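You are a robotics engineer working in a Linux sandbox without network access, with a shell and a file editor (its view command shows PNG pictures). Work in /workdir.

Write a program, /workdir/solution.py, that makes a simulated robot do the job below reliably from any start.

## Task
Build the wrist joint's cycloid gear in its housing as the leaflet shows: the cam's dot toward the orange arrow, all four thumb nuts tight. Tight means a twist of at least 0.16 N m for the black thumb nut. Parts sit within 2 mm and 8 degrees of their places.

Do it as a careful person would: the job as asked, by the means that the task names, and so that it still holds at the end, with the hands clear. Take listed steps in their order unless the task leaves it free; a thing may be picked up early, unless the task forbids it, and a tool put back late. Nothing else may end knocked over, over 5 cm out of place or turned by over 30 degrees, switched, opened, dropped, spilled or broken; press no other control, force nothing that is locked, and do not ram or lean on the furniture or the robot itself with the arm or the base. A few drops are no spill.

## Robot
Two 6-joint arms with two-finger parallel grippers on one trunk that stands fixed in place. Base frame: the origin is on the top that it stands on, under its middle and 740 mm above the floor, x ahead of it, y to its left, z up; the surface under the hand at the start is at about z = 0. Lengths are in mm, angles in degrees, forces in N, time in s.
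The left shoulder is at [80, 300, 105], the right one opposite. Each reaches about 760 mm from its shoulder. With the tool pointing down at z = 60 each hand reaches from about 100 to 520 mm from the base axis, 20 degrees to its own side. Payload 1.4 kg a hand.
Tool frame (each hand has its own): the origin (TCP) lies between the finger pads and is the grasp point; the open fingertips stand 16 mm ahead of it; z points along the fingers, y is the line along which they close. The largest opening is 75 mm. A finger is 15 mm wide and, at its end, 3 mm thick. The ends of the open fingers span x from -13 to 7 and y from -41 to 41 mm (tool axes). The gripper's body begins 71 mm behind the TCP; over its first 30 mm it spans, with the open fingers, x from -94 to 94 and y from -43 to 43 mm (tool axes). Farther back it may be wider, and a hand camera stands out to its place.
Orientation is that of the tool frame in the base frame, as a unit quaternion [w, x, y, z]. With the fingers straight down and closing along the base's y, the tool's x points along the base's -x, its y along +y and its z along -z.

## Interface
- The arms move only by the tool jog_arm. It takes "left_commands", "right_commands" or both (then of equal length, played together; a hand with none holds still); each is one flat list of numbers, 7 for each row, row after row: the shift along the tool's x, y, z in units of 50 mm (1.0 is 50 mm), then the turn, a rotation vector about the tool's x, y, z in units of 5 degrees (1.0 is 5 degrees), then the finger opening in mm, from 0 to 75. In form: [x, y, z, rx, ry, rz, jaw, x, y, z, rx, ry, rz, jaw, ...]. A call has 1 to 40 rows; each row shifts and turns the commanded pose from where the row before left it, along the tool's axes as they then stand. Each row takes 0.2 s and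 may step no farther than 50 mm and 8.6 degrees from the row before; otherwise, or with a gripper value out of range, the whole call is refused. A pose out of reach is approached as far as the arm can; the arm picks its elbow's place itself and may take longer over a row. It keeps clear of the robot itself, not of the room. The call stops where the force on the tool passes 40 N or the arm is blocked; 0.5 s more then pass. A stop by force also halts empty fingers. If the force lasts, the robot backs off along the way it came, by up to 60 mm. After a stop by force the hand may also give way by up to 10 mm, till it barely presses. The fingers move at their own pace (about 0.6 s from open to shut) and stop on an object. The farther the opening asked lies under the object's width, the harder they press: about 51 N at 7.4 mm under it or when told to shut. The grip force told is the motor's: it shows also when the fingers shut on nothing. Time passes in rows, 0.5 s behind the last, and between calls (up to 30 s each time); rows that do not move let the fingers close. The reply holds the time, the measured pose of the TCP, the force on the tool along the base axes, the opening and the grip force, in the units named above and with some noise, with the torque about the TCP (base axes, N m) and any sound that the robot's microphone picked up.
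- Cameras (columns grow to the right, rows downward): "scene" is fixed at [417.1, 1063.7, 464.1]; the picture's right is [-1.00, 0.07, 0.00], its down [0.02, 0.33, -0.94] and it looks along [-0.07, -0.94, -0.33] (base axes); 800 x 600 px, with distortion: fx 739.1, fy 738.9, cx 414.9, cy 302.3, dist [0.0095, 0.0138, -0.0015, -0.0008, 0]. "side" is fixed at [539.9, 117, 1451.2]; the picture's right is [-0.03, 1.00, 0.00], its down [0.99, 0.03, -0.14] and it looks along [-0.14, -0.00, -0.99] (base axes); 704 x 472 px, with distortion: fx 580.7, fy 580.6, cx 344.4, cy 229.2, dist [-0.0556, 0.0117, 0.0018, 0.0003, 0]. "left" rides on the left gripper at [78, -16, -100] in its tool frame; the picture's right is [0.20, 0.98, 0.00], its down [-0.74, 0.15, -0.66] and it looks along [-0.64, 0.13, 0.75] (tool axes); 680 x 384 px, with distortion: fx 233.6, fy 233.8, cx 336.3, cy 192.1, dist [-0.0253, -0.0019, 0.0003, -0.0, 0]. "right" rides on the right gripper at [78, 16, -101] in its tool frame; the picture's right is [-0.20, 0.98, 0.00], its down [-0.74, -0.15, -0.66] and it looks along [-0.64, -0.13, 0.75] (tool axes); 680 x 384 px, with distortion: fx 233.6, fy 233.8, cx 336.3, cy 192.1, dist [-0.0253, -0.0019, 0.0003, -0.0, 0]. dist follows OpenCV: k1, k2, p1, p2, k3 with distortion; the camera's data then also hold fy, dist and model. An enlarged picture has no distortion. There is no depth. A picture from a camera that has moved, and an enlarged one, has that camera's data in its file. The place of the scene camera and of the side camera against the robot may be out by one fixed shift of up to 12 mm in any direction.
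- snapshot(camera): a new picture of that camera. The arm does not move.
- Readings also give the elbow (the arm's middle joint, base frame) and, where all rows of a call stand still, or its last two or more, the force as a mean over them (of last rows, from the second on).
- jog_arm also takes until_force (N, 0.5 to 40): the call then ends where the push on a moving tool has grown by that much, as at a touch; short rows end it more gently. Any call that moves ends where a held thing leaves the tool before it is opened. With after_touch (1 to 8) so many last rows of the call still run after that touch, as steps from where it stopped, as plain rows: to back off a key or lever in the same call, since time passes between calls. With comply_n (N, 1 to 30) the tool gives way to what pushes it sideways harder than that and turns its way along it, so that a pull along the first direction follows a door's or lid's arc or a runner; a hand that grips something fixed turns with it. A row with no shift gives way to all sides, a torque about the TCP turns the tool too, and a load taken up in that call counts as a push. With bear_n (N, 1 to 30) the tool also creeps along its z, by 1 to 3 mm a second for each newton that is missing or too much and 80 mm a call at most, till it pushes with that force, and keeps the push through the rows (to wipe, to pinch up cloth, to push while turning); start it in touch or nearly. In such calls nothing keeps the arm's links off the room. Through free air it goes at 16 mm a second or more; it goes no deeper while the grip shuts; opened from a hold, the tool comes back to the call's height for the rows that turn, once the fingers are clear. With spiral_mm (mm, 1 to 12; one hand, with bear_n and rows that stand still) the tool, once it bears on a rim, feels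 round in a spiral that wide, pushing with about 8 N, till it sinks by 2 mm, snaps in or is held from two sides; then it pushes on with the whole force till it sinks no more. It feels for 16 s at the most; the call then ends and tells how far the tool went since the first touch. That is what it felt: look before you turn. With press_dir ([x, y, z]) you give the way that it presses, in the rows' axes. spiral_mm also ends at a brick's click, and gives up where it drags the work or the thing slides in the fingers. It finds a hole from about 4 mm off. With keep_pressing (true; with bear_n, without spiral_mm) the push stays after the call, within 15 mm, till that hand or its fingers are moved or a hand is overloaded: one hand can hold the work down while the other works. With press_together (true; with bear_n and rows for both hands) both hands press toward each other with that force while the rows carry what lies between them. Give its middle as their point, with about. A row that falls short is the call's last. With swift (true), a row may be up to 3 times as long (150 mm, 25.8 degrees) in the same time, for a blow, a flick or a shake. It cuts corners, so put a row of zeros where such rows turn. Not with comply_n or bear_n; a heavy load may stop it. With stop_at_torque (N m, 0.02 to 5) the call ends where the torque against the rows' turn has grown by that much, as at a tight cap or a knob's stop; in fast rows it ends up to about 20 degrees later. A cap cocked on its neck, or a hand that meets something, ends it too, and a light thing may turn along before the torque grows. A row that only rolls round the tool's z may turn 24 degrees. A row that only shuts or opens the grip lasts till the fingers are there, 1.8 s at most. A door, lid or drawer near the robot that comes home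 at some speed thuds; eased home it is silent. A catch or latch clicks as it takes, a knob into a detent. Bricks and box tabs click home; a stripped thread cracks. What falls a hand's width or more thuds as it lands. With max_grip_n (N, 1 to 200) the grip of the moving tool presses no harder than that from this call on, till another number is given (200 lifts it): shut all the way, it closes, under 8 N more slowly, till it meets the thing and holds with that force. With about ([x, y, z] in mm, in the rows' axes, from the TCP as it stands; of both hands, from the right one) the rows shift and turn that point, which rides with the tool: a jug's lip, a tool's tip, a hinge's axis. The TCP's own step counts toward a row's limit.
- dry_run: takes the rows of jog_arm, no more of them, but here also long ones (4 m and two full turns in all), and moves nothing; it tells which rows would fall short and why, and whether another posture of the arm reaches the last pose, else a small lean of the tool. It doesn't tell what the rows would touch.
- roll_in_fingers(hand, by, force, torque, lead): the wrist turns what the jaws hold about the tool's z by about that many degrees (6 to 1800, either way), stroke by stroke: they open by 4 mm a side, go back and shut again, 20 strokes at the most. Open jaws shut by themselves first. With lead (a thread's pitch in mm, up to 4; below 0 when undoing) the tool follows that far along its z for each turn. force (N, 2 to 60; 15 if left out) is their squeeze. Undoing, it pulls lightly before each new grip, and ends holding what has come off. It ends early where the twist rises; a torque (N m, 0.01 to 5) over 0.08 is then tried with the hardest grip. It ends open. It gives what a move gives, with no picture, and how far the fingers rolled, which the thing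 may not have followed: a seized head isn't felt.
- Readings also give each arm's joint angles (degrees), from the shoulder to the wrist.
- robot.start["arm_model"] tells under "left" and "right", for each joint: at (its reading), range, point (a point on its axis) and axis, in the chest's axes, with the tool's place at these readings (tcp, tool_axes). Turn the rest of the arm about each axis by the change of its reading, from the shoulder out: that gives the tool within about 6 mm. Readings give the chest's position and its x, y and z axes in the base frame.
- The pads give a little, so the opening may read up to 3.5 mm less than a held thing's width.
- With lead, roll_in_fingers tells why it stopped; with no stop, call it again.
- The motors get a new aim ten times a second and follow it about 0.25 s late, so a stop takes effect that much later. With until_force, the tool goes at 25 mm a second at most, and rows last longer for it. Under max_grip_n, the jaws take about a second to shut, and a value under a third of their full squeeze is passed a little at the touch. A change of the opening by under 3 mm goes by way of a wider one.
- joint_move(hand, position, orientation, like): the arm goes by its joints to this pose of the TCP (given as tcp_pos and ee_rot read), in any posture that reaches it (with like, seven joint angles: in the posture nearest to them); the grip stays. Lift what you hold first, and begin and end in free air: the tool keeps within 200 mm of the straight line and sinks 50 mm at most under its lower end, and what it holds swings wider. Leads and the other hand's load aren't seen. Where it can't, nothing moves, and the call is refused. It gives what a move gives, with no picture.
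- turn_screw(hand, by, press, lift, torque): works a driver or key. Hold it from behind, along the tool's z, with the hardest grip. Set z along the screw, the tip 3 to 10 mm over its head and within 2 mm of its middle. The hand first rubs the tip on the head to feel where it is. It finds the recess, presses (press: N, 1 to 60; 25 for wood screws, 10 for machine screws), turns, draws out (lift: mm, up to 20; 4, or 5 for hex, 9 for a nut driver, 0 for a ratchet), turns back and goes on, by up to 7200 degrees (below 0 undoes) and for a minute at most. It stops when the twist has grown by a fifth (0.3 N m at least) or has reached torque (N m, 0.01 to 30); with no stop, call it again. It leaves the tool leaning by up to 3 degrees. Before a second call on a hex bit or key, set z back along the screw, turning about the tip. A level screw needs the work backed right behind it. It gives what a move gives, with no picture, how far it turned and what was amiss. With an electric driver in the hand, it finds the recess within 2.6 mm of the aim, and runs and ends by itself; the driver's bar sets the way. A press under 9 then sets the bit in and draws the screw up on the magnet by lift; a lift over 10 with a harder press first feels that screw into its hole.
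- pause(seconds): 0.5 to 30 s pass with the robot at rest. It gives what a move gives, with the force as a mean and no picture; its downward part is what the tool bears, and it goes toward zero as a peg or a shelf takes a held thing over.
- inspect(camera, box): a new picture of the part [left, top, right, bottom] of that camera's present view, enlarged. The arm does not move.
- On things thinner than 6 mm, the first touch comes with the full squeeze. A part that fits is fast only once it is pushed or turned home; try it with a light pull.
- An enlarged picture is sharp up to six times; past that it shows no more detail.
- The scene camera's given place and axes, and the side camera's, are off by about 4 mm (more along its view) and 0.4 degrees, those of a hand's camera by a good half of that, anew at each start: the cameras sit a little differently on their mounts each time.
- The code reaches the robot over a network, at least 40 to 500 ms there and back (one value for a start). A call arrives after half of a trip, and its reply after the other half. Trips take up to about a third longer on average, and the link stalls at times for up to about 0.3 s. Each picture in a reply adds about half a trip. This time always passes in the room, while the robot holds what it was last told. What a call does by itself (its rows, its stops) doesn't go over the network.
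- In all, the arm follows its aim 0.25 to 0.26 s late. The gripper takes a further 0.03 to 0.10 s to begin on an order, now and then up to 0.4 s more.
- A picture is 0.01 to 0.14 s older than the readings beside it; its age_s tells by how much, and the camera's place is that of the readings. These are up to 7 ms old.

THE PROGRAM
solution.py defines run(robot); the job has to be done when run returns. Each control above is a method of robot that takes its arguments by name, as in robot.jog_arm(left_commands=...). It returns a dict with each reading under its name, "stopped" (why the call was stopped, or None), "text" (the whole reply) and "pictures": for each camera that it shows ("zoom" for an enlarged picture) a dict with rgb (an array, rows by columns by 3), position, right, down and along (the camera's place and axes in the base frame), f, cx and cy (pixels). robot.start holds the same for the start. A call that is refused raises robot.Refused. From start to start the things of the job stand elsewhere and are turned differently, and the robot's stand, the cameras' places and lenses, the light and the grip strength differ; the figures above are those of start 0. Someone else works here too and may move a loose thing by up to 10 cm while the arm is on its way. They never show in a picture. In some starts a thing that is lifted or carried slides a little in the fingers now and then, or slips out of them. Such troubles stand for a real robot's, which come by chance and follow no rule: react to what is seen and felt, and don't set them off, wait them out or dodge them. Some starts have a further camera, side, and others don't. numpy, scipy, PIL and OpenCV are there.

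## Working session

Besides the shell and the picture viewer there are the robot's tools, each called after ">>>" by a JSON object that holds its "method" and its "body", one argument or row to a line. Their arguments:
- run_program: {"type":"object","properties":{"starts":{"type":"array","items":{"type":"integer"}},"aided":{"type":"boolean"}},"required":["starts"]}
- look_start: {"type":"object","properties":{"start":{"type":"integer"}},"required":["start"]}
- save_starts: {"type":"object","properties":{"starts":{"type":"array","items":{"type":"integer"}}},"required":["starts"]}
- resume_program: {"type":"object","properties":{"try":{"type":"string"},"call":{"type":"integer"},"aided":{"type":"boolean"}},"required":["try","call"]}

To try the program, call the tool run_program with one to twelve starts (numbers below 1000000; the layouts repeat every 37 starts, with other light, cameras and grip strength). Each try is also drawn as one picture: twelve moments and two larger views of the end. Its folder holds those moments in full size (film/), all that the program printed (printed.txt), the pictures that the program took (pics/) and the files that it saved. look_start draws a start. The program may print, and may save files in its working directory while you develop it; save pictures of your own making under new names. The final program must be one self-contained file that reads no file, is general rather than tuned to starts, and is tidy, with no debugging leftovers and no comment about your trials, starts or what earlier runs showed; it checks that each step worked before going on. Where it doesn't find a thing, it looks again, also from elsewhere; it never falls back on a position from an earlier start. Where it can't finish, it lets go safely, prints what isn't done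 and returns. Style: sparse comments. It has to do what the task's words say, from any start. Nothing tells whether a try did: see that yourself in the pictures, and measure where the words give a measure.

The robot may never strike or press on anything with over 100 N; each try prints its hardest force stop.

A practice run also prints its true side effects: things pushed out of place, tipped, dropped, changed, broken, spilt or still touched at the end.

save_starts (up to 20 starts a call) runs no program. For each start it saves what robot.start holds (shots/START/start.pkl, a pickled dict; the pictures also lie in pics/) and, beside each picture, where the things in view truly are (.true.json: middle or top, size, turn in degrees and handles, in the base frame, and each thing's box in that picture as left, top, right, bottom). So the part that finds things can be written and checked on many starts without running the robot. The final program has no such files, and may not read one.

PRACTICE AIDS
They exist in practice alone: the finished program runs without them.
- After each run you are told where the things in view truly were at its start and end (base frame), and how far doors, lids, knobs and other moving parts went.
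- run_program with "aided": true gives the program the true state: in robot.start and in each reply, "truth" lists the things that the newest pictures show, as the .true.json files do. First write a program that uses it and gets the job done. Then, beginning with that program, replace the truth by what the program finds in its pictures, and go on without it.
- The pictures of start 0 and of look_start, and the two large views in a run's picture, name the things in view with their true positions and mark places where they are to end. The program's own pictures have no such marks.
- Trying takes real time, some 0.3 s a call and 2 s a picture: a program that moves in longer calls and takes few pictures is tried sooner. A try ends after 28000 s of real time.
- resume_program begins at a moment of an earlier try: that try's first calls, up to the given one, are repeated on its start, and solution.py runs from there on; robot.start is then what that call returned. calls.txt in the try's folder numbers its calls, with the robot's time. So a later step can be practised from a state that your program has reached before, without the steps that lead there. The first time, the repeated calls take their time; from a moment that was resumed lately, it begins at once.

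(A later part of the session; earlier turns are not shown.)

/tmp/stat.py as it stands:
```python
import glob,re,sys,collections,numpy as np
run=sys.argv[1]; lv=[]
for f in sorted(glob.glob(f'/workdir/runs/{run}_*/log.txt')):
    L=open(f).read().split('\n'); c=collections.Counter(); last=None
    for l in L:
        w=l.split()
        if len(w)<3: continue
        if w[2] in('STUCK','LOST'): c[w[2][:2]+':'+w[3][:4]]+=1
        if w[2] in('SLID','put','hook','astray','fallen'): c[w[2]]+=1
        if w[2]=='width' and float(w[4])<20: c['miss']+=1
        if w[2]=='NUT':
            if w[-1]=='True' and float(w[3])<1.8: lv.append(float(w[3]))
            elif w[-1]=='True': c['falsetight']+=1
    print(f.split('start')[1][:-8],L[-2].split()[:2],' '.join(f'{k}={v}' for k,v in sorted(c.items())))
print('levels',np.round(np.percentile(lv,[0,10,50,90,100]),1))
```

>>> {"method": "run_program", "body": {
  "starts": [392,429,466,503,231,240,254,186,189,193,199,214]
}}

```text
start 392: the program ran to its end; ended at 2336 s after 1673 calls; force stops 0; side effects: none; picture: runs/034_start392/film.png
truly, at the start (base frame, mm): eccentric cam middle [161.0, 192.0, 9.0], turned 121.0 degrees; bronze roller middle [435.0, -209.0, 8.0], turned 55.0 degrees; bronze roller middle [188.0, 73.0, 8.0], turned -103.0 degrees; bronze roller middle [163.0, -32.0, 8.0], turned 35.0 degrees; bronze roller middle [225.0, -165.0, 8.0], turned 84.0 degrees; bronze roller middle [62.0, -115.0, 8.0], turned 81.0 degrees; bronze roller middle [330.0, -49.0, 8.0], turned 83.0 degrees; bronze roller middle [281.0, -62.0, 8.0], turned 138.0 degrees; bronze roller middle [287.0, -169.0, 8.0], turned 17.0 degrees; cycloid disc middle [261.0, 48.0, 12.0], turned 157.0 degrees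; output flange middle [457.0, -91.0, 20.0], turned -164.0 degrees; ball bearing middle [231.0, -269.0, 5.0], turned -161.0 degrees; gear cover middle [516.0, -320.0, 11.0], turned -33.0 degrees; black thumb nut middle [691.0, -267.0, 8.0], turned -57.0 degrees; black thumb nut middle [401.0, -248.0, 8.0], turned -32.0 degrees; black thumb nut middle [404.0, -454.0, 8.0], turned -135.0 degrees
truly, at the end (base frame, mm): eccentric cam middle [373.0, -139.0, 65.0], turned -44.0 degrees; bronze roller middle [408.0, -138.0, 64.0], turned 80.0 degrees; bronze roller middle [346.0, -163.0, 64.0], turned -161.0 degrees; bronze roller middle [335.0, -138.0, 64.0], turned -1.0 degrees; bronze roller middle [346.0, -112.0, 64.0], turned 54.0 degrees; bronze roller middle [371.0, -174.0, 64.0], turned -75.0 degrees; bronze roller middle [397.0, -113.0, 64.0], turned -4.0 degrees; bronze roller middle [371.0, -102.0, 64.0], turned 102.0 degrees; bronze roller middle [397.0, -164.0, 64.0], turned -8.0 degrees; cycloid disc middle [374.0, -140.0, 68.0], turned 109.0 degrees; output flange middle [372.0, -137.0, 94.0], turned -147.0 degrees; gear cover middle [371.0, -137.0, 97.0], turned -45.0 degrees; black thumb nut middle [371.0, -67.0, 101.0], turned -39.0 degrees; black thumb nut middle [442.0, -138.0, 101.0], turned -30.0 degrees; black thumb nut middle [301.0, -138.0, 101.0], turned -112.0 degrees; black thumb nut middle [371.0, -209.0, 101.0], turned 170.0 degrees
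Mishap: no thumb nut can be got at.
The gear is built.

start 429: the program ran to its end; ended at 2107 s after 1715 calls; force stops 0; side effects: none; picture: runs/034_start429/film.png
truly, at the start (base frame, mm): eccentric cam middle [161.0, 192.0, 9.0], turned 121.0 degrees; bronze roller middle [435.0, -209.0, 8.0], turned 55.0 degrees; bronze roller middle [188.0, 73.0, 8.0], turned -103.0 degrees; bronze roller middle [163.0, -32.0, 8.0], turned 35.0 degrees; bronze roller middle [225.0, -165.0, 8.0], turned 84.0 degrees; bronze roller middle [62.0, -115.0, 8.0], turned 81.0 degrees; bronze roller middle [330.0, -49.0, 8.0], turned 83.0 degrees; bronze roller middle [281.0, -62.0, 8.0], turned 138.0 degrees; bronze roller middle [287.0, -169.0, 8.0], turned 17.0 degrees; cycloid disc middle [261.0, 48.0, 12.0], turned 157.0 degrees; output flange middle [457.0, -91.0, 20.0], turned -164.0 degrees; ball bearing middle [231.0, -269.0, 5.0], turned -161.0 degrees; gear cover middle [516.0, -320.0, 11.0], turned -33.0 degrees; black thumb nut middle [691.0, -267.0, 8.0], turned -57.0 degrees; black thumb nut middle [401.0, -248.0, 8.0], turned -32.0 degrees; black thumb nut middle [404.0, -454.0, 8.0], turned -135.0 degrees
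truly, at the end (base frame, mm): eccentric cam middle [373.0, -140.0, 65.0], turned -45.0 degrees; bronze roller middle [397.0, -163.0, 64.0], turned 92.0 degrees; bronze roller middle [346.0, -163.0, 64.0], turned -159.0 degrees; bronze roller middle [335.0, -138.0, 64.0], turned 0.0 degrees; bronze roller middle [371.0, -102.0, 64.0], turned 29.0 degrees; bronze roller middle [371.0, -174.0, 64.0], turned 69.0 degrees; bronze roller middle [407.0, -138.0, 64.0], turned 115.0 degrees; bronze roller middle [397.0, -112.0, 64.0], turned 123.0 degrees; bronze roller middle [346.0, -112.0, 64.0], turned 21.0 degrees; cycloid disc middle [374.0, -141.0, 68.0], turned 109.0 degrees; output flange middle [371.0, -138.0, 94.0], turned -148.0 degrees; ball bearing middle [371.0, -138.0, 90.0], turned -125.0 degrees; gear cover middle [371.0, -138.0, 97.0], turned -45.0 degrees; black thumb nut middle [371.0, -67.0, 101.0], turned -89.0 degrees; black thumb nut middle [442.0, -138.0, 101.0], turned -136.0 degrees; black thumb nut middle [301.0, -138.0, 101.0], turned -103.0 degrees
Mishap: the right arm was stopped: out of reach.
Mishap: the right arm was stopped: out of reach.
Mishap: the right arm cannot reach there.
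Mishap: the right arm cannot reach there.
Mishap: no thumb nut can be got at.
The gear is built.

start 466: the program ran to its end; ended at 1869 s after 1450 calls; force stops 0; side effects: none; picture: runs/034_start466/film.png
truly, at the start (base frame, mm): eccentric cam middle [161.0, 192.0, 9.0], turned 121.0 degrees; bronze roller middle [435.0, -209.0, 8.0], turned 55.0 degrees; bronze roller middle [188.0, 73.0, 8.0], turned -103.0 degrees; bronze roller middle [163.0, -32.0, 8.0], turned 35.0 degrees; bronze roller middle [225.0, -165.0, 8.0], turned 84.0 degrees; bronze roller middle [62.0, -115.0, 8.0], turned 81.0 degrees; bronze roller middle [330.0, -49.0, 8.0], turned 83.0 degrees; bronze roller middle [281.0, -62.0, 8.0], turned 138.0 degrees; bronze roller middle [287.0, -169.0, 8.0], turned 17.0 degrees; cycloid disc middle [261.0, 48.0, 12.0], turned 157.0 degrees; output flange middle [457.0, -91.0, 20.0], turned -164.0 degrees; ball bearing middle [231.0, -269.0, 5.0], turned -161.0 degrees; gear cover middle [516.0, -320.0, 11.0], turned -33.0 degrees; black thumb nut middle [691.0, -267.0, 8.0], turned -57.0 degrees; black thumb nut middle [401.0, -248.0, 8.0], turned -32.0 degrees; black thumb nut middle [404.0, -454.0, 8.0], turned -135.0 degrees
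truly, at the end (base frame, mm): eccentric cam middle [373.0, -140.0, 65.0], turned -45.0 degrees; bronze roller middle [397.0, -163.0, 64.0], turned 91.0 degrees; bronze roller middle [346.0, -163.0, 64.0], turned -159.0 degrees; bronze roller middle [335.0, -138.0, 64.0], turned 10.0 degrees; bronze roller middle [346.0, -112.0, 64.0], turned 100.0 degrees; bronze roller middle [371.0, -174.0, 64.0], turned -72.0 degrees; bronze roller middle [408.0, -138.0, 64.0], turned -33.0 degrees; bronze roller middle [397.0, -113.0, 64.0], turned 123.0 degrees; bronze roller middle [371.0, -102.0, 64.0], turned -25.0 degrees; cycloid disc middle [373.0, -141.0, 68.0], turned 58.0 degrees; output flange middle [372.0, -138.0, 94.0], turned -148.0 degrees; ball bearing middle [371.0, -138.0, 90.0], turned -116.0 degrees; gear cover middle [372.0, -138.0, 97.0], turned -45.0 degrees; black thumb nut middle [371.0, -67.0, 101.0], turned -48.0 degrees; black thumb nut middle [442.0, -138.0, 101.0], turned -136.0 degrees; black thumb nut middle [301.0, -138.0, 101.0], turned -113.0 degrees
Mishap: the right arm was stopped: out of reach.
Mishap: the right arm cannot reach there.
The gear is built.

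start 503: the program ran to its end; ended at 2647 s after 1737 calls; force stops 0; side effects: none; picture: runs/034_start503/film.png
truly, at the start (base frame, mm): eccentric cam middle [161.0, 192.0, 9.0], turned 121.0 degrees; bronze roller middle [435.0, -209.0, 8.0], turned 55.0 degrees; bronze roller middle [188.0, 73.0, 8.0], turned -103.0 degrees; bronze roller middle [163.0, -32.0, 8.0], turned 35.0 degrees; bronze roller middle [225.0, -165.0, 8.0], turned 84.0 degrees; bronze roller middle [62.0, -115.0, 8.0], turned 81.0 degrees; bronze roller middle [330.0, -49.0, 8.0], turned 83.0 degrees; bronze roller middle [281.0, -62.0, 8.0], turned 138.0 degrees; bronze roller middle [287.0, -169.0, 8.0], turned 17.0 degrees; cycloid disc middle [261.0, 48.0, 12.0], turned 157.0 degrees; output flange middle [457.0, -91.0, 20.0], turned -164.0 degrees; ball bearing middle [231.0, -269.0, 5.0], turned -161.0 degrees; gear cover middle [516.0, -320.0, 11.0], turned -33.0 degrees; black thumb nut middle [691.0, -267.0, 8.0], turned -57.0 degrees; black thumb nut middle [401.0, -248.0, 8.0], turned -32.0 degrees; black thumb nut middle [404.0, -454.0, 8.0], turned -135.0 degrees
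truly, at the end (base frame, mm): eccentric cam middle [373.0, -140.0, 65.0], turned -45.0 degrees; bronze roller middle [407.0, -138.0, 64.0], turned 80.0 degrees; bronze roller middle [346.0, -163.0, 64.0], turned -158.0 degrees; bronze roller middle [335.0, -138.0, 64.0], turned 10.0 degrees; bronze roller middle [346.0, -113.0, 64.0], turned 100.0 degrees; bronze roller middle [371.0, -174.0, 64.0], turned 70.0 degrees; bronze roller middle [397.0, -112.0, 64.0], turned -2.0 degrees; bronze roller middle [371.0, -102.0, 64.0], turned 93.0 degrees; bronze roller middle [397.0, -163.0, 64.0], turned -8.0 degrees; cycloid disc middle [373.0, -141.0, 68.0], turned 109.0 degrees; output flange middle [372.0, -138.0, 94.0], turned -148.0 degrees; ball bearing middle [372.0, -138.0, 90.0], turned -133.0 degrees; gear cover middle [372.0, -138.0, 97.0], turned -45.0 degrees; black thumb nut middle [371.0, -67.0, 101.0], turned -42.0 degrees; black thumb nut middle [301.0, -138.0, 101.0], turned 98.0 degrees; black thumb nut middle [442.0, -138.0, 101.0], turned -134.0 degrees
Mishap: the right arm was stopped: out of reach.
Mishap: the right arm was stopped: out of reach.
Mishap: the right arm was stopped: stopped in row 8 (right hand): the held thing left the tool; the commanded pose is now the measured one.
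The gear is built.

start 231: the program ran to its end; ended at 1873 s after 1501 calls; force stops 0; side effects: none; picture: runs/034_start231/film.png
truly, at the start (base frame, mm): eccentric cam middle [90.0, 170.0, 9.0], turned 171.0 degrees; bronze roller middle [257.0, -49.0, 8.0], turned -24.0 degrees; bronze roller middle [174.0, 70.0, 8.0], turned 135.0 degrees; bronze roller middle [184.0, 16.0, 8.0], turned 130.0 degrees; bronze roller middle [129.0, 209.0, 8.0], turned -47.0 degrees; bronze roller middle [379.0, -237.0, 8.0], turned 80.0 degrees; bronze roller middle [126.0, 26.0, 8.0], turned -67.0 degrees; bronze roller middle [399.0, 298.0, 8.0], turned 26.0 degrees; bronze roller middle [278.0, 111.0, 8.0], turned 136.0 degrees; cycloid disc middle [310.0, 38.0, 12.0], turned -154.0 degrees; output flange middle [737.0, -177.0, 20.0], turned -88.0 degrees; ball bearing middle [455.0, -257.0, 5.0], turned 63.0 degrees; gear cover middle [536.0, -156.0, 11.0], turned -39.0 degrees; black thumb nut middle [284.0, -143.0, 8.0], turned 49.0 degrees; black thumb nut middle [622.0, -244.0, 8.0], turned 19.0 degrees; black thumb nut middle [475.0, -34.0, 8.0], turned 68.0 degrees
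truly, at the end (base frame, mm): eccentric cam middle [373.0, -69.0, 65.0], turned -45.0 degrees; bronze roller middle [397.0, -93.0, 64.0], turned -119.0 degrees; bronze roller middle [346.0, -41.0, 64.0], turned 111.0 degrees; bronze roller middle [371.0, -31.0, 64.0], turned 85.0 degrees; bronze roller middle [371.0, -103.0, 64.0], turned -150.0 degrees; bronze roller middle [407.0, -67.0, 64.0], turned 96.0 degrees; bronze roller middle [335.0, -67.0, 64.0], turned -102.0 degrees; bronze roller middle [346.0, -92.0, 64.0], turned -60.0 degrees; bronze roller middle [397.0, -42.0, 64.0], turned 111.0 degrees; cycloid disc middle [374.0, -68.0, 68.0], turned -148.0 degrees; output flange middle [371.0, -67.0, 94.0], turned -45.0 degrees; ball bearing middle [372.0, -67.0, 90.0], turned 88.0 degrees; gear cover middle [372.0, -67.0, 97.0], turned -45.0 degrees; black thumb nut middle [442.0, -67.0, 101.0], turned 84.0 degrees; black thumb nut middle [371.0, 4.0, 101.0], turned 17.0 degrees; black thumb nut middle [301.0, -67.0, 101.0], turned 29.0 degrees
The gear is built.

start 240: the program ran to its end; ended at 2473 s after 1532 calls; force stops 0; side effects: none; picture: runs/034_start240/film.png
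truly, at the start (base frame, mm): eccentric cam middle [288.0, -176.0, 9.0], turned -165.0 degrees; bronze roller middle [506.0, -46.0, 8.0], turned -115.0 degrees; bronze roller middle [171.0, 59.0, 8.0], turned 145.0 degrees; bronze roller middle [325.0, -191.0, 8.0], turned -130.0 degrees; bronze roller middle [297.0, 283.0, 8.0], turned 161.0 degrees; bronze roller middle [79.0, 136.0, 8.0], turned -154.0 degrees; bronze roller middle [140.0, 90.0, 8.0], turned 40.0 degrees; bronze roller middle [318.0, 12.0, 8.0], turned -67.0 degrees; bronze roller middle [293.0, 100.0, 8.0], turned 88.0 degrees; cycloid disc middle [240.0, -96.0, 12.0], turned 15.0 degrees; output flange middle [678.0, -270.0, 20.0], turned 168.0 degrees; ball bearing middle [337.0, -301.0, 5.0], turned -158.0 degrees; gear cover middle [507.0, -193.0, 11.0], turned 53.0 degrees; black thumb nut middle [773.0, -135.0, 8.0], turned 138.0 degrees; black thumb nut middle [485.0, -371.0, 8.0], turned -73.0 degrees; black thumb nut middle [642.0, -420.0, 8.0], turned 68.0 degrees
truly, at the end (base frame, mm): eccentric cam middle [373.0, -69.0, 65.0], turned -44.0 degrees; bronze roller middle [397.0, -42.0, 64.0], turned -120.0 degrees; bronze roller middle [346.0, -42.0, 64.0], turned 110.0 degrees; bronze roller middle [407.0, -67.0, 64.0], turned -66.0 degrees; bronze roller middle [371.0, -103.0, 64.0], turned 107.0 degrees; bronze roller middle [346.0, -93.0, 64.0], turned 61.0 degrees; bronze roller middle [335.0, -67.0, 64.0], turned 4.0 degrees; bronze roller middle [397.0, -93.0, 64.0], turned -153.0 degrees; bronze roller middle [371.0, -31.0, 64.0], turned 33.0 degrees; cycloid disc middle [373.0, -70.0, 68.0], turned 58.0 degrees; output flange middle [372.0, -67.0, 94.0], turned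 -149.0 degrees; ball bearing middle [371.0, -67.0, 90.0], turned -124.0 degrees; gear cover middle [371.0, -66.0, 97.0], turned 45.0 degrees; black thumb nut middle [371.0, -138.0, 101.0], turned 113.0 degrees; black thumb nut middle [301.0, -67.0, 101.0], turned -53.0 degrees; black thumb nut middle [371.0, 4.0, 101.0], turned 86.0 degrees
The gear is built.

start 254: the program ran to its end; ended at 2115 s after 1741 calls; force stops 0; side effects: none; picture: runs/034_start254/film.png
truly, at the start (base frame, mm): eccentric cam middle [159.0, 98.0, 9.0], turned -150.0 degrees; bronze roller middle [96.0, 64.0, 8.0], turned -39.0 degrees; bronze roller middle [228.0, 207.0, 8.0], turned -172.0 degrees; bronze roller middle [282.0, 160.0, 8.0], turned -20.0 degrees; bronze roller middle [279.0, 17.0, 8.0], turned 117.0 degrees; bronze roller middle [310.0, 138.0, 8.0], turned 142.0 degrees; bronze roller middle [317.0, 102.0, 8.0], turned 137.0 degrees; bronze roller middle [278.0, -73.0, 8.0], turned -104.0 degrees; bronze roller middle [48.0, 146.0, 8.0], turned 11.0 degrees; cycloid disc middle [189.0, -97.0, 12.0], turned 89.0 degrees; output flange middle [285.0, -162.0, 20.0], turned -21.0 degrees; ball bearing middle [403.0, 38.0, 5.0], turned -118.0 degrees; gear cover middle [531.0, -170.0, 11.0], turned 103.0 degrees; black thumb nut middle [708.0, -351.0, 8.0], turned -66.0 degrees; black thumb nut middle [472.0, -18.0, 8.0], turned -10.0 degrees; black thumb nut middle [607.0, -303.0, 8.0], turned 172.0 degrees
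truly, at the end (base frame, mm): eccentric cam middle [373.0, -69.0, 65.0], turned -45.0 degrees; bronze roller middle [336.0, -67.0, 64.0], turned 4.0 degrees; bronze roller middle [346.0, -93.0, 64.0], turned 153.0 degrees; bronze roller middle [346.0, -42.0, 64.0], turned -35.0 degrees; bronze roller middle [407.0, -67.0, 64.0], turned 82.0 degrees; bronze roller middle [371.0, -31.0, 64.0], turned 84.0 degrees; bronze roller middle [397.0, -41.0, 64.0], turned 121.0 degrees; bronze roller middle [371.0, -103.0, 64.0], turned -93.0 degrees; cycloid disc middle [374.0, -69.0, 68.0], turned 109.0 degrees; output flange middle [371.0, -67.0, 94.0], turned 6.0 degrees; ball bearing middle [372.0, -68.0, 90.0], turned -124.0 degrees; gear cover middle [371.0, -67.0, 97.0], turned 136.0 degrees; black thumb nut middle [301.0, -67.0, 101.0], turned -32.0 degrees; black thumb nut middle [442.0, -67.0, 101.0], turned -72.0 degrees; black thumb nut middle [371.0, 4.0, 101.0], turned 112.0 degrees; black thumb nut middle [371.0, -138.0, 101.0], turned -42.0 degrees
Mishap: the right arm was stopped: stopped in row 4 (right hand): the held thing left the tool; the commanded pose is now the measured one.
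Mishap: the right arm was stopped: stopped in row 9 (right hand): the held thing left the tool; the commanded pose is now the measured one.
The gear is built.

start 186: the program ran to its end; ended at 2140 s after 1442 calls; force stops 0; side effects: none; picture: runs/034_start186/film.png
truly, at the start (base frame, mm): eccentric cam middle [425.0, 133.0, 9.0], turned -166.0 degrees; bronze roller middle [332.0, 317.0, 8.0], turned 21.0 degrees; bronze roller middle [423.0, 214.0, 8.0], turned -58.0 degrees; bronze roller middle [329.0, 373.0, 8.0], turned -132.0 degrees; bronze roller middle [230.0, 214.0, 8.0], turned -19.0 degrees; bronze roller middle [252.0, -22.0, 8.0], turned 128.0 degrees; bronze roller middle [302.0, 477.0, 8.0], turned -176.0 degrees; bronze roller middle [420.0, 393.0, 8.0], turned -116.0 degrees; bronze roller middle [163.0, 334.0, 8.0], turned 18.0 degrees; cycloid disc middle [343.0, 227.0, 12.0], turned -175.0 degrees; output flange middle [161.0, 163.0, 20.0], turned 8.0 degrees; ball bearing middle [203.0, 85.0, 5.0], turned -140.0 degrees; gear cover middle [364.0, -142.0, 11.0], turned -97.0 degrees; black thumb nut middle [341.0, -31.0, 8.0], turned -167.0 degrees; black thumb nut middle [186.0, -84.0, 8.0], turned -71.0 degrees; black thumb nut middle [359.0, -314.0, 8.0], turned -87.0 degrees
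truly, at the end (base frame, mm): eccentric cam middle [315.0, 88.0, 65.0], turned -89.0 degrees; bronze roller middle [340.0, 115.0, 64.0], turned -28.0 degrees; bronze roller middle [351.0, 90.0, 64.0], turned -76.0 degrees; bronze roller middle [315.0, 126.0, 64.0], turned 177.0 degrees; bronze roller middle [341.0, 64.0, 64.0], turned -41.0 degrees; bronze roller middle [315.0, 54.0, 64.0], turned 149.0 degrees; bronze roller middle [290.0, 65.0, 64.0], turned 103.0 degrees; bronze roller middle [289.0, 116.0, 64.0], turned -97.0 degrees; cycloid disc middle [316.0, 89.0, 68.0], turned -141.0 degrees; output flange middle [315.0, 90.0, 94.0], turned 13.0 degrees; ball bearing middle [315.0, 90.0, 90.0], turned -90.0 degrees; gear cover middle [315.0, 90.0, 97.0], turned -90.0 degrees; black thumb nut middle [365.0, 40.0, 101.0], turned -164.0 degrees; black thumb nut middle [265.0, 40.0, 101.0], turned -83.0 degrees; black thumb nut middle [365.0, 140.0, 101.0], turned -59.0 degrees; black thumb nut middle [265.0, 140.0, 101.0], turned 156.0 degrees
Mishap: no thumb nut is to be seen.
The gear is built.

start 189: the program ran to its end; ended at 1956 s after 1363 calls; force stops 0; side effects: none; picture: runs/034_start189/film.png
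truly, at the start (base frame, mm): eccentric cam middle [378.0, 38.0, 9.0], turned -45.0 degrees; bronze roller middle [433.0, -280.0, 8.0], turned 155.0 degrees; bronze roller middle [454.0, 69.0, 8.0], turned -98.0 degrees; bronze roller middle [273.0, -306.0, 8.0], turned -94.0 degrees; bronze roller middle [539.0, 95.0, 8.0], turned 77.0 degrees; bronze roller middle [379.0, 94.0, 8.0], turned -126.0 degrees; bronze roller middle [136.0, 18.0, 8.0], turned -71.0 degrees; bronze roller middle [346.0, -1.0, 8.0], turned 82.0 degrees; bronze roller middle [408.0, -105.0, 8.0], turned 102.0 degrees; cycloid disc middle [187.0, 162.0, 12.0], turned -136.0 degrees; output flange middle [186.0, -221.0, 20.0], turned -88.0 degrees; ball bearing middle [160.0, -500.0, 5.0], turned 38.0 degrees; gear cover middle [379.0, -382.0, 11.0], turned -83.0 degrees; black thumb nut middle [255.0, -430.0, 8.0], turned 14.0 degrees; black thumb nut middle [350.0, -630.0, 8.0], turned 102.0 degrees; black thumb nut middle [612.0, -485.0, 8.0], turned -160.0 degrees
truly, at the end (base frame, mm): eccentric cam middle [315.0, -212.0, 65.0], turned -90.0 degrees; bronze roller middle [340.0, -235.0, 64.0], turned 125.0 degrees; bronze roller middle [290.0, -185.0, 64.0], turned -106.0 degrees; bronze roller middle [315.0, -246.0, 64.0], turned -26.0 degrees; bronze roller middle [289.0, -235.0, 64.0], turned -1.0 degrees; bronze roller middle [279.0, -210.0, 64.0], turned -146.0 degrees; bronze roller middle [315.0, -174.0, 64.0], turned -101.0 degrees; bronze roller middle [340.0, -184.0, 64.0], turned 62.0 degrees; bronze roller middle [351.0, -210.0, 64.0], turned 93.0 degrees; cycloid disc middle [316.0, -212.0, 68.0], turned 167.0 degrees; output flange middle [315.0, -210.0, 94.0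], turned -90.0 degrees; ball bearing middle [315.0, -210.0, 90.0], turned 127.0 degrees; gear cover middle [315.0, -210.0, 97.0], turned 0.0 degrees; black thumb nut middle [265.0, -160.0, 101.0], turned 44.0 degrees; black thumb nut middle [265.0, -260.0, 101.0], turned 125.0 degrees; black thumb nut middle [365.0, -160.0, 101.0], turned -154.0 degrees
Mishap: the right arm was stopped: stopped in row 2 (right hand): the held thing left the tool; the commanded pose is now the measured one.
Mishap: the right arm was stopped: stopped in row 4 (right hand): the held thing left the tool; the commanded pose is now the measured one.
Mishap: no free way for the right arm.
Mishap: no free way for the right arm.
The gear is built.

start 193: the program ran to its end; ended at 1840 s after 1498 calls; force stops 0; side effects: none; picture: runs/034_start193/film.png
truly, at the start (base frame, mm): eccentric cam middle [386.0, 10.0, 9.0], turned -77.0 degrees; bronze roller middle [482.0, 108.0, 8.0], turned 11.0 degrees; bronze roller middle [562.0, 225.0, 8.0], turned -44.0 degrees; bronze roller middle [685.0, 179.0, 8.0], turned 31.0 degrees; bronze roller middle [477.0, 297.0, 8.0], turned 157.0 degrees; bronze roller middle [281.0, 175.0, 8.0], turned 159.0 degrees; bronze roller middle [465.0, 231.0, 8.0], turned -117.0 degrees; bronze roller middle [519.0, 162.0, 8.0], turned 30.0 degrees; bronze roller middle [566.0, 164.0, 8.0], turned -145.0 degrees; cycloid disc middle [281.0, 272.0, 12.0], turned 48.0 degrees; output flange middle [130.0, 162.0, 20.0], turned -69.0 degrees; ball bearing middle [293.0, -259.0, 5.0], turned -130.0 degrees; gear cover middle [242.0, -65.0, 11.0], turned -119.0 degrees; black thumb nut middle [163.0, -169.0, 8.0], turned 2.0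 degrees; black thumb nut middle [71.0, 68.0, 8.0], turned -61.0 degrees; black thumb nut middle [49.0, -71.0, 8.0], turned -10.0 degrees
truly, at the end (base frame, mm): eccentric cam middle [356.0, 122.0, 65.0], turned -136.0 degrees; bronze roller middle [357.0, 88.0, 64.0], turned 24.0 degrees; bronze roller middle [332.0, 149.0, 64.0], turned -80.0 degrees; bronze roller middle [321.0, 124.0, 64.0], turned -2.0 degrees; bronze roller middle [332.0, 98.0, 64.0], turned 144.0 degrees; bronze roller middle [383.0, 98.0, 64.0], turned -141.0 degrees; bronze roller middle [393.0, 123.0, 64.0], turned 33.0 degrees; bronze roller middle [383.0, 149.0, 64.0], turned -151.0 degrees; cycloid disc middle [355.0, 121.0, 68.0], turned 71.0 degrees; output flange middle [357.0, 124.0, 94.0], turned -84.0 degrees; ball bearing middle [358.0, 124.0, 90.0], turned -85.0 degrees; gear cover middle [358.0, 124.0, 97.0], turned -45.0 degrees; black thumb nut middle [357.0, 194.0, 101.0], turned 19.0 degrees; black thumb nut middle [357.0, 53.0, 101.0], turned 65.0 degrees; black thumb nut middle [428.0, 124.0, 101.0], turned -164.0 degrees; black thumb nut middle [286.0, 124.0, 101.0], turned -156.0 degrees
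Mishap: the left arm was stopped: stopped in row 7 (left hand): the held thing left the tool; the commanded pose is now the measured one.
Mishap: the left arm was stopped: out of reach.
Mishap: the left arm was stopped: out of reach.
Mishap: the right arm was stopped: stopped in row 13 (right hand): the held thing left the tool; the commanded pose is now the measured one.
Mishap: no thumb nut can be got at.
The gear is built.

start 199: the program ran to its end; ended at 2310 s after 1636 calls; force stops 0; side effects: none; picture: runs/034_start199/film.png
truly, at the start (base frame, mm): eccentric cam middle [532.0, 204.0, 9.0], turned -179.0 degrees; bronze roller middle [569.0, 268.0, 8.0], turned 71.0 degrees; bronze roller middle [668.0, 309.0, 8.0], turned 151.0 degrees; bronze roller middle [353.0, 431.0, 8.0], turned -120.0 degrees; bronze roller middle [455.0, 105.0, 8.0], turned -3.0 degrees; bronze roller middle [229.0, 157.0, 8.0], turned -164.0 degrees; bronze roller middle [455.0, 180.0, 8.0], turned -71.0 degrees; bronze roller middle [309.0, 14.0, 8.0], turned 63.0 degrees; bronze roller middle [467.0, 235.0, 8.0], turned -24.0 degrees; cycloid disc middle [391.0, 338.0, 12.0], turned -161.0 degrees; output flange middle [64.0, 69.0, 20.0], turned -57.0 degrees; ball bearing middle [169.0, 141.0, 5.0], turned 12.0 degrees; gear cover middle [223.0, -72.0, 11.0], turned -144.0 degrees; black thumb nut middle [280.0, -238.0, 8.0], turned -112.0 degrees; black thumb nut middle [354.0, 247.0, 8.0], turned 14.0 degrees; black thumb nut middle [282.0, -167.0, 8.0], turned 9.0 degrees
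truly, at the end (base frame, mm): eccentric cam middle [356.0, 122.0, 65.0], turned -134.0 degrees; bronze roller middle [357.0, 160.0, 64.0], turned 56.0 degrees; bronze roller middle [321.0, 124.0, 64.0], turned 113.0 degrees; bronze roller middle [332.0, 98.0, 64.0], turned 72.0 degrees; bronze roller middle [357.0, 88.0, 64.0], turned -96.0 degrees; bronze roller middle [383.0, 149.0, 64.0], turned -59.0 degrees; cycloid disc middle [356.0, 121.0, 68.0], turned 122.0 degrees; output flange middle [357.0, 124.0, 94.0], turned 19.0 degrees; ball bearing middle [358.0, 124.0, 90.0], turned 27.0 degrees; gear cover middle [358.0, 124.0, 97.0], turned -45.0 degrees; black thumb nut middle [428.0, 124.0, 101.0], turned -111.0 degrees; black thumb nut middle [357.0, 53.0, 101.0], turned 153.0 degrees; black thumb nut middle [357.0, 194.0, 101.0], turned 20.0 degrees; black thumb nut middle [286.0, 124.0, 101.0], turned -73.0 degrees; leaflet middle [544.0, -44.0, 133.0], turned -135.0 degrees
Mishap: the left arm was stopped: out of reach.
The gear is built.

start 214: the program ran to its end; ended at 1922 s after 1415 calls; force stops 0; side effects: none; picture: runs/034_start214/film.png
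truly, at the start (base frame, mm): eccentric cam middle [454.0, -62.0, 9.0], turned -44.0 degrees; bronze roller middle [231.0, 66.0, 8.0], turned 129.0 degrees; bronze roller middle [140.0, 69.0, 8.0], turned -105.0 degrees; bronze roller middle [275.0, 43.0, 8.0], turned -50.0 degrees; bronze roller middle [397.0, 6.0, 8.0], turned 144.0 degrees; bronze roller middle [221.0, -133.0, 8.0], turned -36.0 degrees; bronze roller middle [334.0, 14.0, 8.0], turned -112.0 degrees; bronze roller middle [240.0, -44.0, 8.0], turned -137.0 degrees; bronze roller middle [308.0, -39.0, 8.0], turned -109.0 degrees; cycloid disc middle [165.0, 187.0, 12.0], turned -176.0 degrees; output flange middle [204.0, -253.0, 20.0], turned 179.0 degrees; ball bearing middle [507.0, -509.0, 5.0], turned 9.0 degrees; gear cover middle [472.0, -265.0, 11.0], turned -45.0 degrees; black thumb nut middle [283.0, -381.0, 8.0], turned 178.0 degrees; black thumb nut middle [693.0, -280.0, 8.0], turned 46.0 degrees; black thumb nut middle [408.0, -495.0, 8.0], turned 36.0 degrees
truly, at the end (base frame, mm): eccentric cam middle [373.0, -140.0, 65.0], turned -45.0 degrees; bronze roller middle [371.0, -174.0, 64.0], turned 88.0 degrees; bronze roller middle [346.0, -164.0, 64.0], turned -149.0 degrees; bronze roller middle [335.0, -138.0, 64.0], turned -56.0 degrees; bronze roller middle [397.0, -113.0, 64.0], turned 130.0 degrees; bronze roller middle [408.0, -138.0, 64.0], turned -81.0 degrees; bronze roller middle [371.0, -102.0, 64.0], turned -160.0 degrees; bronze roller middle [346.0, -112.0, 64.0], turned -152.0 degrees; bronze roller middle [397.0, -163.0, 64.0], turned -125.0 degrees; cycloid disc middle [373.0, -141.0, 68.0], turned 109.0 degrees; output flange middle [372.0, -138.0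, 94.0], turned -148.0 degrees; ball bearing middle [371.0, -138.0, 90.0], turned 62.0 degrees; gear cover middle [371.0, -138.0, 97.0], turned -45.0 degrees; black thumb nut middle [442.0, -138.0, 101.0], turned -179.0 degrees; black thumb nut middle [301.0, -138.0, 101.0], turned 43.0 degrees; black thumb nut middle [371.0, -67.0, 101.0], turned 64.0 degrees
Mishap: the right arm was stopped: stopped in row 4 (right hand): the held thing left the tool; the commanded pose is now the measured one.
The gear is built.
```

```bash
cd /workdir; rm -rf /tmp/mod_v34; cp -r mod /tmp/mod_v34; python3 /tmp/stat.py 034; python3 /tmp/ends.py 034; for s in 186 193 189 199; do echo == $s; grep -B6 -A3 TROUBLE runs/034_start$s/log.txt | grep -v "ident\|blob" | cut -c1-230; done
```

```text
186 ['2135.3', '245'] LO:cam=1 ST:cove=2 put=1
189 ['1949.2', '202'] LO:flan=1 LO:roll=1 ST:flan=2 ST:thum=1 put=2
193 ['1835.8', '229'] LO:cove=1 LO:thum=2 ST:flan=2 ST:thum=1 astray=4 fallen=3 miss=3 put=2
199 ['2305.2', '200'] LO:roll=1 SLID=4 ST:cam=1 ST:disc=1 ST:roll=12 ST:thum=2 put=3
214 ['1915.8', '195'] LO:roll=1 ST:disc=2 hook=2 put=2
231 ['1868.0', '211'] ST:cam=1 put=7
240 ['2465.9', '204'] ST:flan=2 ST:roll=1 hook=6 put=2
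254 ['2109.1', '275'] LO:cam=2 LO:roll=1 LO:thum=1 ST:cove=4 ST:roll=2 astray=1 hook=10 put=7
392 ['2329.7', '284'] LO:thum=2 hook=16 put=4
429 ['2101.6', '288'] LO:thum=2 SLID=1 ST:flan=1 hook=18 miss=1 put=4
466 ['1862.8', '235'] LO:roll=3 hook=12 put=2
503 ['2639.8', '253'] LO:bear=1 LO:flan=1 ST:disc=1 ST:roll=1 ST:thum=6 fallen=1 hook=16 miss=1 put=1
levels [-0.9 -0.8 -0.3  0.3  1.3]
== 186
1101.6  213 survey right [ 28.06  20.79  62.13  76.58 -23.    16.87] ['thumb nut']
1101.6  213 LOST cam [188.78 -83.58   0.  ]
1101.6  213 TROUBLE no thumb nut is to be seen
== 193
 604.1  131   width 47.6 54.8 [1.19 0.52 1.93]
 605.5  131     steer [-1.    2.45 21.96] -> [ -3.37   5.41 -13.12] lag [ 0.1  -1.61 -0.49 -0.55 -0.04 -0.07] [-1.1  0.9 -3.9]
 607.1  131     steer [ 2.72 -2.03 34.85] -> [-0.36  0.29 -0.45] lag [ 0.11 -1.92 -0.13 -1.02 -0.07 -0.01] [ 1.2  0.  -3.2]
 607.1  132   hold cover 0.91 247 [ 0.05  0.06 -0.23] [-0.63  1.12  0.29] 280
 609.6  132   ! stopped in row 7 (left hand): the held thing left the tool; the commanded pose is now the measured one
 610.4  132 ANEW [-0.01  0.03 -0.13  0.1  -0.01 -0.01]
 610.4  132 TROUBLE the left arm was stopped: stopped in row 7 (left hand): the held thing left the tool; the commanded pose is now the measured one
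 611.1  132 LOST cover [323.49 -10.54 144.31]
--
 675.3  155   look 0.77 336 [ 0.32  0.16  0.1  -0.34 -0.42 -0.2 ] 300
 675.3  155 SITS cover [ 0.32  0.16  0.1  -0.34 -0.42 -0.2 ]
 675.3  155 STATE cover
 675.3  156 PLAN thumb nut 0 3.78 True 10.0
 678.9  156   ! left hand out of reach, approached as far as the arm can: row 10 (row 10: the arm would meet the robot's body; short by 4.0 mm and 0.0 degrees)
 679.7  156 ANEW [-0.05 -0.24 -0.12 -0.    0.06 -0.07]
 679.7  156 TROUBLE the left arm was stopped: out of reach
 679.7  157 PLAN thumb nut 0 6.84 False 10.0
 681.2  157 sight thumb nut left  q [-76.61   5.28 115.12  64.06   7.87 -50.57] moved [ 0.    0.   -0.    0.51 -3.46  6.32] lag [-0.03  0.21  0.06 -0.13  0.26  0.05]
 683.1  157     steer [ -2.64  -2.36 -20.37] -> [ 0.6  -0.36  1.48] lag [ 0.11  0.2   0.26 -0.26  0.35  0.09] [-0.3 -0.5  1.1]
 684.3  157   ! left hand out of reach, approached as far as the arm can: row 3 (row 3: the arm would meet the robot's body; short by 3.0 mm and 0.0 degrees)
 685.1  157 ANEW [-0.04 -0.24 -0.3   0.27  0.   -0.06]
 685.1  157 TROUBLE the left arm was stopped: out of reach
 686.7  157     steer [ 0.  0. 40.] -> [0.27 0.01 0.31] lag [-0.1  -0.23 -0.23  0.19  0.01 -0.12] [ 0.5 -0.3  0.2]
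 686.7  158 PLAN thumb nut 0 7.08 True 10.0
--
 847.9  176     steer [-2.96  3.86 19.68] -> [ 0.72  1.8  -2.74] lag [-0.13 -0.31 -0.48  0.94  0.4   0.24] [ 0.2 -0.5 -2.2]
 849.3  176     steer [-3.9   1.99 24.17] -> [-1.28 -0.23 -0.64] lag [ 0.14 -0.15 -0.63  0.86  0.74  0.6 ] [-0.1  0.1 -0.3]
 849.3  176   hold thumb nut 0.95 66 [-1.04  0.52  0.32] [ 0.23  0.35 -0.11] 351
 852.8  177   ! heard: thud
 852.8  177   ! stopped in row 13 (right hand): the held thing left the tool; the commanded pose is now the measured one
 853.6  177 ANEW [-0.05  0.15 -0.28  0.12  0.01  0.07]
 853.6  177 TROUBLE the right arm was stopped: stopped in row 13 (right hand): the held thing left the tool; the commanded pose is now the measured one
 854.4  177 LOST thumb nut [308.46  -0.97 139.31]
--
 915.1  189   at [-0.39  0.22  0.69] lag [ 0.13 -0.39  0.34 -0.06 -0.26 -0.15]
 917.3  189   soft 10.5 0.5
 917.3  189   width 10.5 0.5 [-1.5  -5.74  1.6 ]
 919.8  189     steer [ 1.66 -0.38 43.85] -> [-0.76 -0.39 -1.46] lag [-0.06 -0.34  0.16 -0.28 -0.47 -0.42] [ 0.3  0.7 -0.1]
 919.8  190 PLAN thumb nut 3 inf False 10.0
 919.8  190 LOST thumb nut [286.71 121.23  80.3 ]
 919.8  190 TROUBLE no thumb nut can be got at
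== 189
 307.0   90   at [ 0.01 -0.67  0.04] lag [ 0.21  0.35 -0.44  0.12  0.02  0.09]
 309.2   90   soft 13.5 6.9
 310.1   90   width 12.5 58.8 [-0.1  -0.27  0.06]
 311.6   90     steer [-1.74 -0.69 19.96] -> [ 0.06 -1.31 -3.97] lag [ 0.14 -0.43 -0.29  0.31 -0.06  0.07] [ 0.2 -0.5 -1.2]
 312.7   90   ! stopped in row 2 (right hand): the held thing left the tool; the commanded pose is now the measured one
 313.6   90 ANEW [ 0.1  -0.07 -0.29  0.25  0.06  0.1 ]
 313.6   90 TROUBLE the right arm was stopped: stopped in row 2 (right hand): the held thing left the tool; the commanded pose is now the measured one
 314.5   90 LOST roller [ 410.27 -107.43   18.87]
--
 668.2  129   at [ 0.12 -0.3   0.02] lag [ 0.42 -0.15  0.31 -0.1   0.43  0.39]
 669.9  129   soft 18.4 8.3
 671.0  129   width 17.6 53.1 [ 0.3  -0.11  0.09]
 672.6  129     steer [-1.46 -0.   20.07] -> [-1.97 -0.35 -2.2 ] lag [ 0.07 -0.05 -0.49  0.09  0.31 -0.14] [ 0.1  0.3 -2.7]
 675.0  129   ! stopped in row 4 (right hand): the held thing left the tool; the commanded pose is now the measured one
 676.0  129 ANEW [ 0.05  0.18 -0.4   0.22  0.01  0.04]
 676.0  129 TROUBLE the right arm was stopped: stopped in row 4 (right hand): the held thing left the tool; the commanded pose is now the measured one
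 676.9  129 LOST flange [ 188.31 -221.41   48.05]
--
 903.9  155     steer [ 0.7   0.85 23.01] -> [-1.71 -2.04 -0.5 ] lag [-0.02  0.7  -0.7   0.14 -0.22  0.06] [-0.8 -0.1  0.7]
 905.2  155     steer [ 1.71  2.04 15.5 ] -> [-0.96 -1.14  0.07] lag [-0.02  0.57 -0.47  0.19 -0.16 -0.06] [-0.6 -0.9  0.3]
 905.2  156   look 0.74 323 [ 0.02 -0.05  0.11 -0.38 -0.22 -0.3 ] 317
 905.2  156   misfit thumb nut 1.0 84 318
 905.2  156 SITS thumb nut [ 1.71  0.64  0.   -0.25 -0.32  0.29]
 905.2  156 PLAN thumb nut 2 3.91 True 10.0
 905.2  160 TROUBLE no free way for the right arm
 905.2  161 PLAN thumb nut 2 5.98 True 10.0
 905.2  165 TROUBLE no free way for the right arm
 905.2  166 PLAN thumb nut 2 6.15 True 10.0
 924.5  170 sight thumb nut right  q [-19.86  45.27  57.93  38.37  -4.72  -8.9 ] moved [  0.     0.    -0.   -11.1    3.67   0.45] lag [ 0.07  0.59 -0.71  0.34 -0.05  0.02]
== 199
1170.3  156 sight thumb nut left  q [-86.76  20.55  97.88  27.64  12.14  22.18] moved [ 0.    0.   -0.    2.09 -0.54  9.69] lag [ 0.   -0.14 -0.48  0.34  0.28  0.29]
1173.4  156     steer [ -1.    -8.92 -11.81] -> [ 0.28  2.54 -1.73] lag [-0.03  0.32 -0.81  0.34  0.03 -0.15] [ 0.4  1.5 -0.2]
1174.8  156     steer [ -1.58  -6.11 -10.71] -> [1.62 3.31 1.73] lag [-0.18  0.84 -0.81 -0.01  0.04 -0.39] [ 0.9 -0.1  0.4]
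1175.8  156   ! left hand out of reach, approached as far as the arm can: row 1 (row 1: the arm would meet the robot's body; short by 6.0 mm and 0.0 degrees)
1176.8  156 ANEW [ 0.02 -0.11 -0.16  0.02  0.01  0.08]
1176.8  156 TROUBLE the left arm was stopped: out of reach
1176.8  162 PLAN thumb nut 3 8.12 False 10.0
```

```bash
cd /workdir; grep -B7 "blob black.* cam" runs/034_start186/log.txt | cut -c1-150; echo; grep "SLID\|STUCK\|SEATED\|PLAN\|SITS\|put \|LOST\|TROUB" runs/034_start199/log.txt | cut -c1-150 | sed -n 1,70p
```

```text
  99.5   40   ident cam 0 0.81 57 [188.78 -83.58  -0.41] -107.36 23
  99.5   40   ident thumb nut 0 0.97 34 [186.71 -84.08   0.88] -0.0 24
  99.5   40   ident thumb nut 48 0.78 46 [191.86 -77.04   2.24] -120.69 25
  99.5   41   ident cam 90 0.71 92 [183.22 -88.24   9.34] -153.2 26
  99.5   41   ident thumb nut 90 0.6 62 [184.15 -84.74  11.4 ] 31.65 27
  99.5   41   ident cam 180 0.87 39 [187.47 -82.79  19.83] 0.0 28
  99.5   42   ident thumb nut 180 0.62 60 [189.24 -84.13  17.24] 0.0 29
  99.5   42 blob black [195.21 -79.44   9.  ] cam
--
 126.5   55   ident thumb nut 0 0.57 70 [423.78 217.61  -4.63] 0.0 69
 126.5   56   ident thumb nut 48 0.64 84 [424.56 218.78   5.97] -175.23 70
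 126.5   56   ident thumb nut 90 0.54 96 [426.04 217.88  13.07] 177.01 71
 126.5   56   ident thumb nut 180 0.58 91 [425.58 217.19  13.11] 0.0 72
 126.5   56 blob black [413.67 219.46   9.  ] None
 126.5   57   ident cam 0 0.97 103 [428.28 134.92  -3.9 ] -165.04 73
 126.5   57   ident thumb nut 0 0.57 65 [421.86 137.73  -0.01] 0.0 74
 126.5   57 blob black [424.96 140.46   9.  ] cam
--
 145.2   62   ident thumb nut 0 0.54 95 [346.   155.02  -4.01] -0.0 89
 145.2   63   ident thumb nut 48 0.62 110 [342.92 169.82   5.6 ] -89.47 90
 145.2   63   ident thumb nut 90 0.62 130 [342.98 151.95  16.99] 16.98 91
 145.2   63   ident thumb nut 180 0.47 107 [350.8  155.58   9.66] 0.0 92
 145.2   63 blob black [341.97 170.6    9.  ] None
 145.2   64   ident cam 0 0.97 88 [421.75 138.43  -9.64] -165.44 93
 145.2   64   ident thumb nut 0 0.54 96 [413.92 156.37   1.13] -0.0 94
 145.2   64 blob black [412.88 155.6    9.  ] cam
 145.2   64 survey left [32.16 11.19 81.85 76.28  4.37 45.13] ['thumb nut']
 159.6   65   ident cam 0 1.0 69 [423.62 130.63  -2.71] -164.02 95
 159.6   65   ident thumb nut 0 0.56 66 [419.75 122.     2.62] -0.0 96
 159.6   65 blob black [426.87 121.46   9.  ] cam
--
 168.0   67   ident thumb nut 0 0.51 85 [304.96 163.34  -1.52] -0.0 99
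 168.0   67   ident thumb nut 48 0.62 84 [303.56 156.     5.44] 95.24 100
 168.0   68   ident thumb nut 90 0.51 94 [312.82 160.77   5.58] 177.95 101
 168.0   68   ident thumb nut 180 0.52 94 [308.26 159.77  12.66] 0.0 102
 168.0   68 blob black [295.02 168.03   9.  ] None
 168.0   68   ident cam 0 0.99 79 [420.8  137.12  -5.26] -166.85 103
 168.0   69   ident thumb nut 0 0.57 79 [412.01 142.21  -0.96] 0.0 104
 168.0   69 blob black [414.46 144.74   9.  ] cam

 128.2   52 PLAN cam 0 1.21 True 10.0
 141.6   53 LOST roller [555.46 257.19   0.  ]
 173.2   55 STUCK cam (0, 0) [-0.87  0.53 17.19]
 187.3   55 SEATED cam 0 [ 0.07 -0.67  0.32]
 191.9   56 SITS cam [ 0.21  0.08  0.68 -0.08 -0.04  0.47]
 191.9   57 PLAN roller 0 5.06 True 10.0
 240.0   60 SEATED roller 0 [ 0.85  0.38 -0.14]
 244.5   60 SITS roller [-0.06  0.08 -0.    0.09 -0.03  0.08]
 244.5   61 PLAN roller 1 0.86 True 10.0
 281.6   64 SEATED roller 0 [ 0.29  0.07 -0.34]
 286.1   64 SITS roller [ 0.13 -0.04 -0.   -0.11  0.17 -0.09]
 286.1   65 PLAN roller 2 0.9 True 10.0
 321.2   68 SEATED roller 0 [0.57 0.18 0.5 ]
 325.8   68 SITS roller [ 0.09 -0.16  0.   -0.13 -0.04  0.42]
 325.8   69 PLAN roller 3 1.01 True 10.0
 366.1   72 SEATED roller 0 [0.66 0.28 0.08]
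 370.8   73 SITS roller [-0.09 -0.1  -0.   -0.79  0.03 -0.15]
 370.8   74 PLAN roller 4 0.8 True 10.0
 409.5   76 SEATED roller 0 [-0.07  0.55  0.18]
 414.1   76 SITS roller [-0.29 -0.03 -0.   -0.01  0.25  0.3 ]
 414.1   77 PLAN roller 5 0.99 True 10.0
 443.0   80   put roller [437.9  266.77   3.74] 0.04 off [ 0.68 -0.41 -2.43]
 446.2   81 PLAN roller 5 0.68 True 10.0
 479.9   84 SEATED roller 0 [ 0.57 -0.78  0.62]
 484.8   84 SITS roller [-0.02 -0.03 -0.    0.06  0.17  0.43]
 484.8   85 PLAN roller 6 0.66 True 10.0
 521.3   88 SEATED roller 0 [0.26 0.12 0.16]
 526.2   88 SITS roller [ 0.04 -0.02  0.    0.01  0.18  0.3 ]
 526.2   89 PLAN roller 7 4.53 True 10.0
 564.8   92   SLID [-0.08  7.28 -0.8  -2.07 -0.08 -0.16]
 574.2   92 STUCK roller (0, 0) [-4.1   5.65 14.3 ]
 599.7   95 STUCK roller (0, 0) [-6.06  7.17  3.12]
 605.5   96   SLID [ -0.72 -10.53   6.48  -0.3   -0.41   1.54]
 621.6   98 STUCK roller (1, 0) [-5.96  4.43  1.17]
 633.6   99 STUCK roller (-1, 0) [-5.77  3.78  1.51]
 646.8  100 STUCK roller (0, 1) [-4.99  5.74  0.68]
 670.1  102 STUCK roller (0, -1) [-5.42  4.88  2.66]
 676.1  103   SLID [ 0.79  8.93 -2.   -3.4  -0.08 -0.18]
 692.6  104 STUCK roller (1.8, 0) [-2.98  5.19  3.64]
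 706.4  105 STUCK roller (-1.8, 0) [-4.28  3.14 -0.49]
 719.1  106 STUCK roller (1, 1) [-3.41  5.22  1.49]
 730.6  107 STUCK roller (-1, -1) [-4.26  2.6  -0.47]
 742.4  108 STUCK roller (1, -1) [-3.24  4.4   0.96]
 756.4  109 STUCK roller (-1, 1) [-3.15  5.79 -0.52]
 766.9  113   SLID [-0.21 -7.41 -2.15  7.06  0.77  0.84]
 771.5  113   put roller [453.46 282.31   0.01] 0.13 off [ 0.86  0.39 -0.54]
 774.5  114 PLAN roller 7 0.63 True 10.0
 806.6  116 SEATED roller 0 [0.25 0.94 0.21]
 811.1  117 SITS roller [ 0.07 -0.05  0.    0.1   0.36  0.09]
 811.1  117 PLAN disc 0 1.04 True 10.0
 848.1  120 STUCK disc (0, 0) [-1.01  0.33 16.87]
 863.3  121 SEATED disc 0 [-0.08  0.37  0.24]
 867.9  122 SITS disc [-0.01  0.11  0.24 -0.33  0.28  0.7 ]
 867.9  123 PLAN flange 0 4.26 True 10.0
 905.4  126 SEATED flange 0 [0.73 0.56 0.48]
 910.1  126 SITS flange [-0.01  0.13 -0.41 -0.51 -0.45  0.94]
 910.1  127 PLAN bearing 0 0.78 True 10.0
 948.9  130 SEATED bearing 0 [0.22 0.63 0.63]
 953.4  130 SITS bearing [-0.11  0.06 -0.   -0.32  0.51  0.63]
 953.4  132 PLAN cover 0 1.11 True 10.0
 997.4  137 SEATED cover 0 [-0.63  0.49 -0.02]
1001.8  137 SITS cover [ 0.38  0.04 -0.22  0.12  0.82 -0.51]
1001.8  138 PLAN thumb nut 0 2.26 True 10.0
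1046.8  142 STUCK thumb nut (0, 0) [ 0.65 -1.3   5.45]
1060.6  143 SEATED thumb nut 0 [-1.85  0.05 -0.44]
1064.7  143 SITS thumb nut [ 0.73 -0.25  0.    0.78 -0.08  0.88]
1064.7  144 PLAN thumb nut 1 1.42 True 10.0
1100.2  146 SEATED thumb nut 0 [ 0.58  1.37 -0.13]
1104.3  147 SITS thumb nut [ 1.04  0.32 -0.   -0.5  -0.26 -0.61]
1104.3  147 PLAN thumb nut 2 3.21 True 10.0
```

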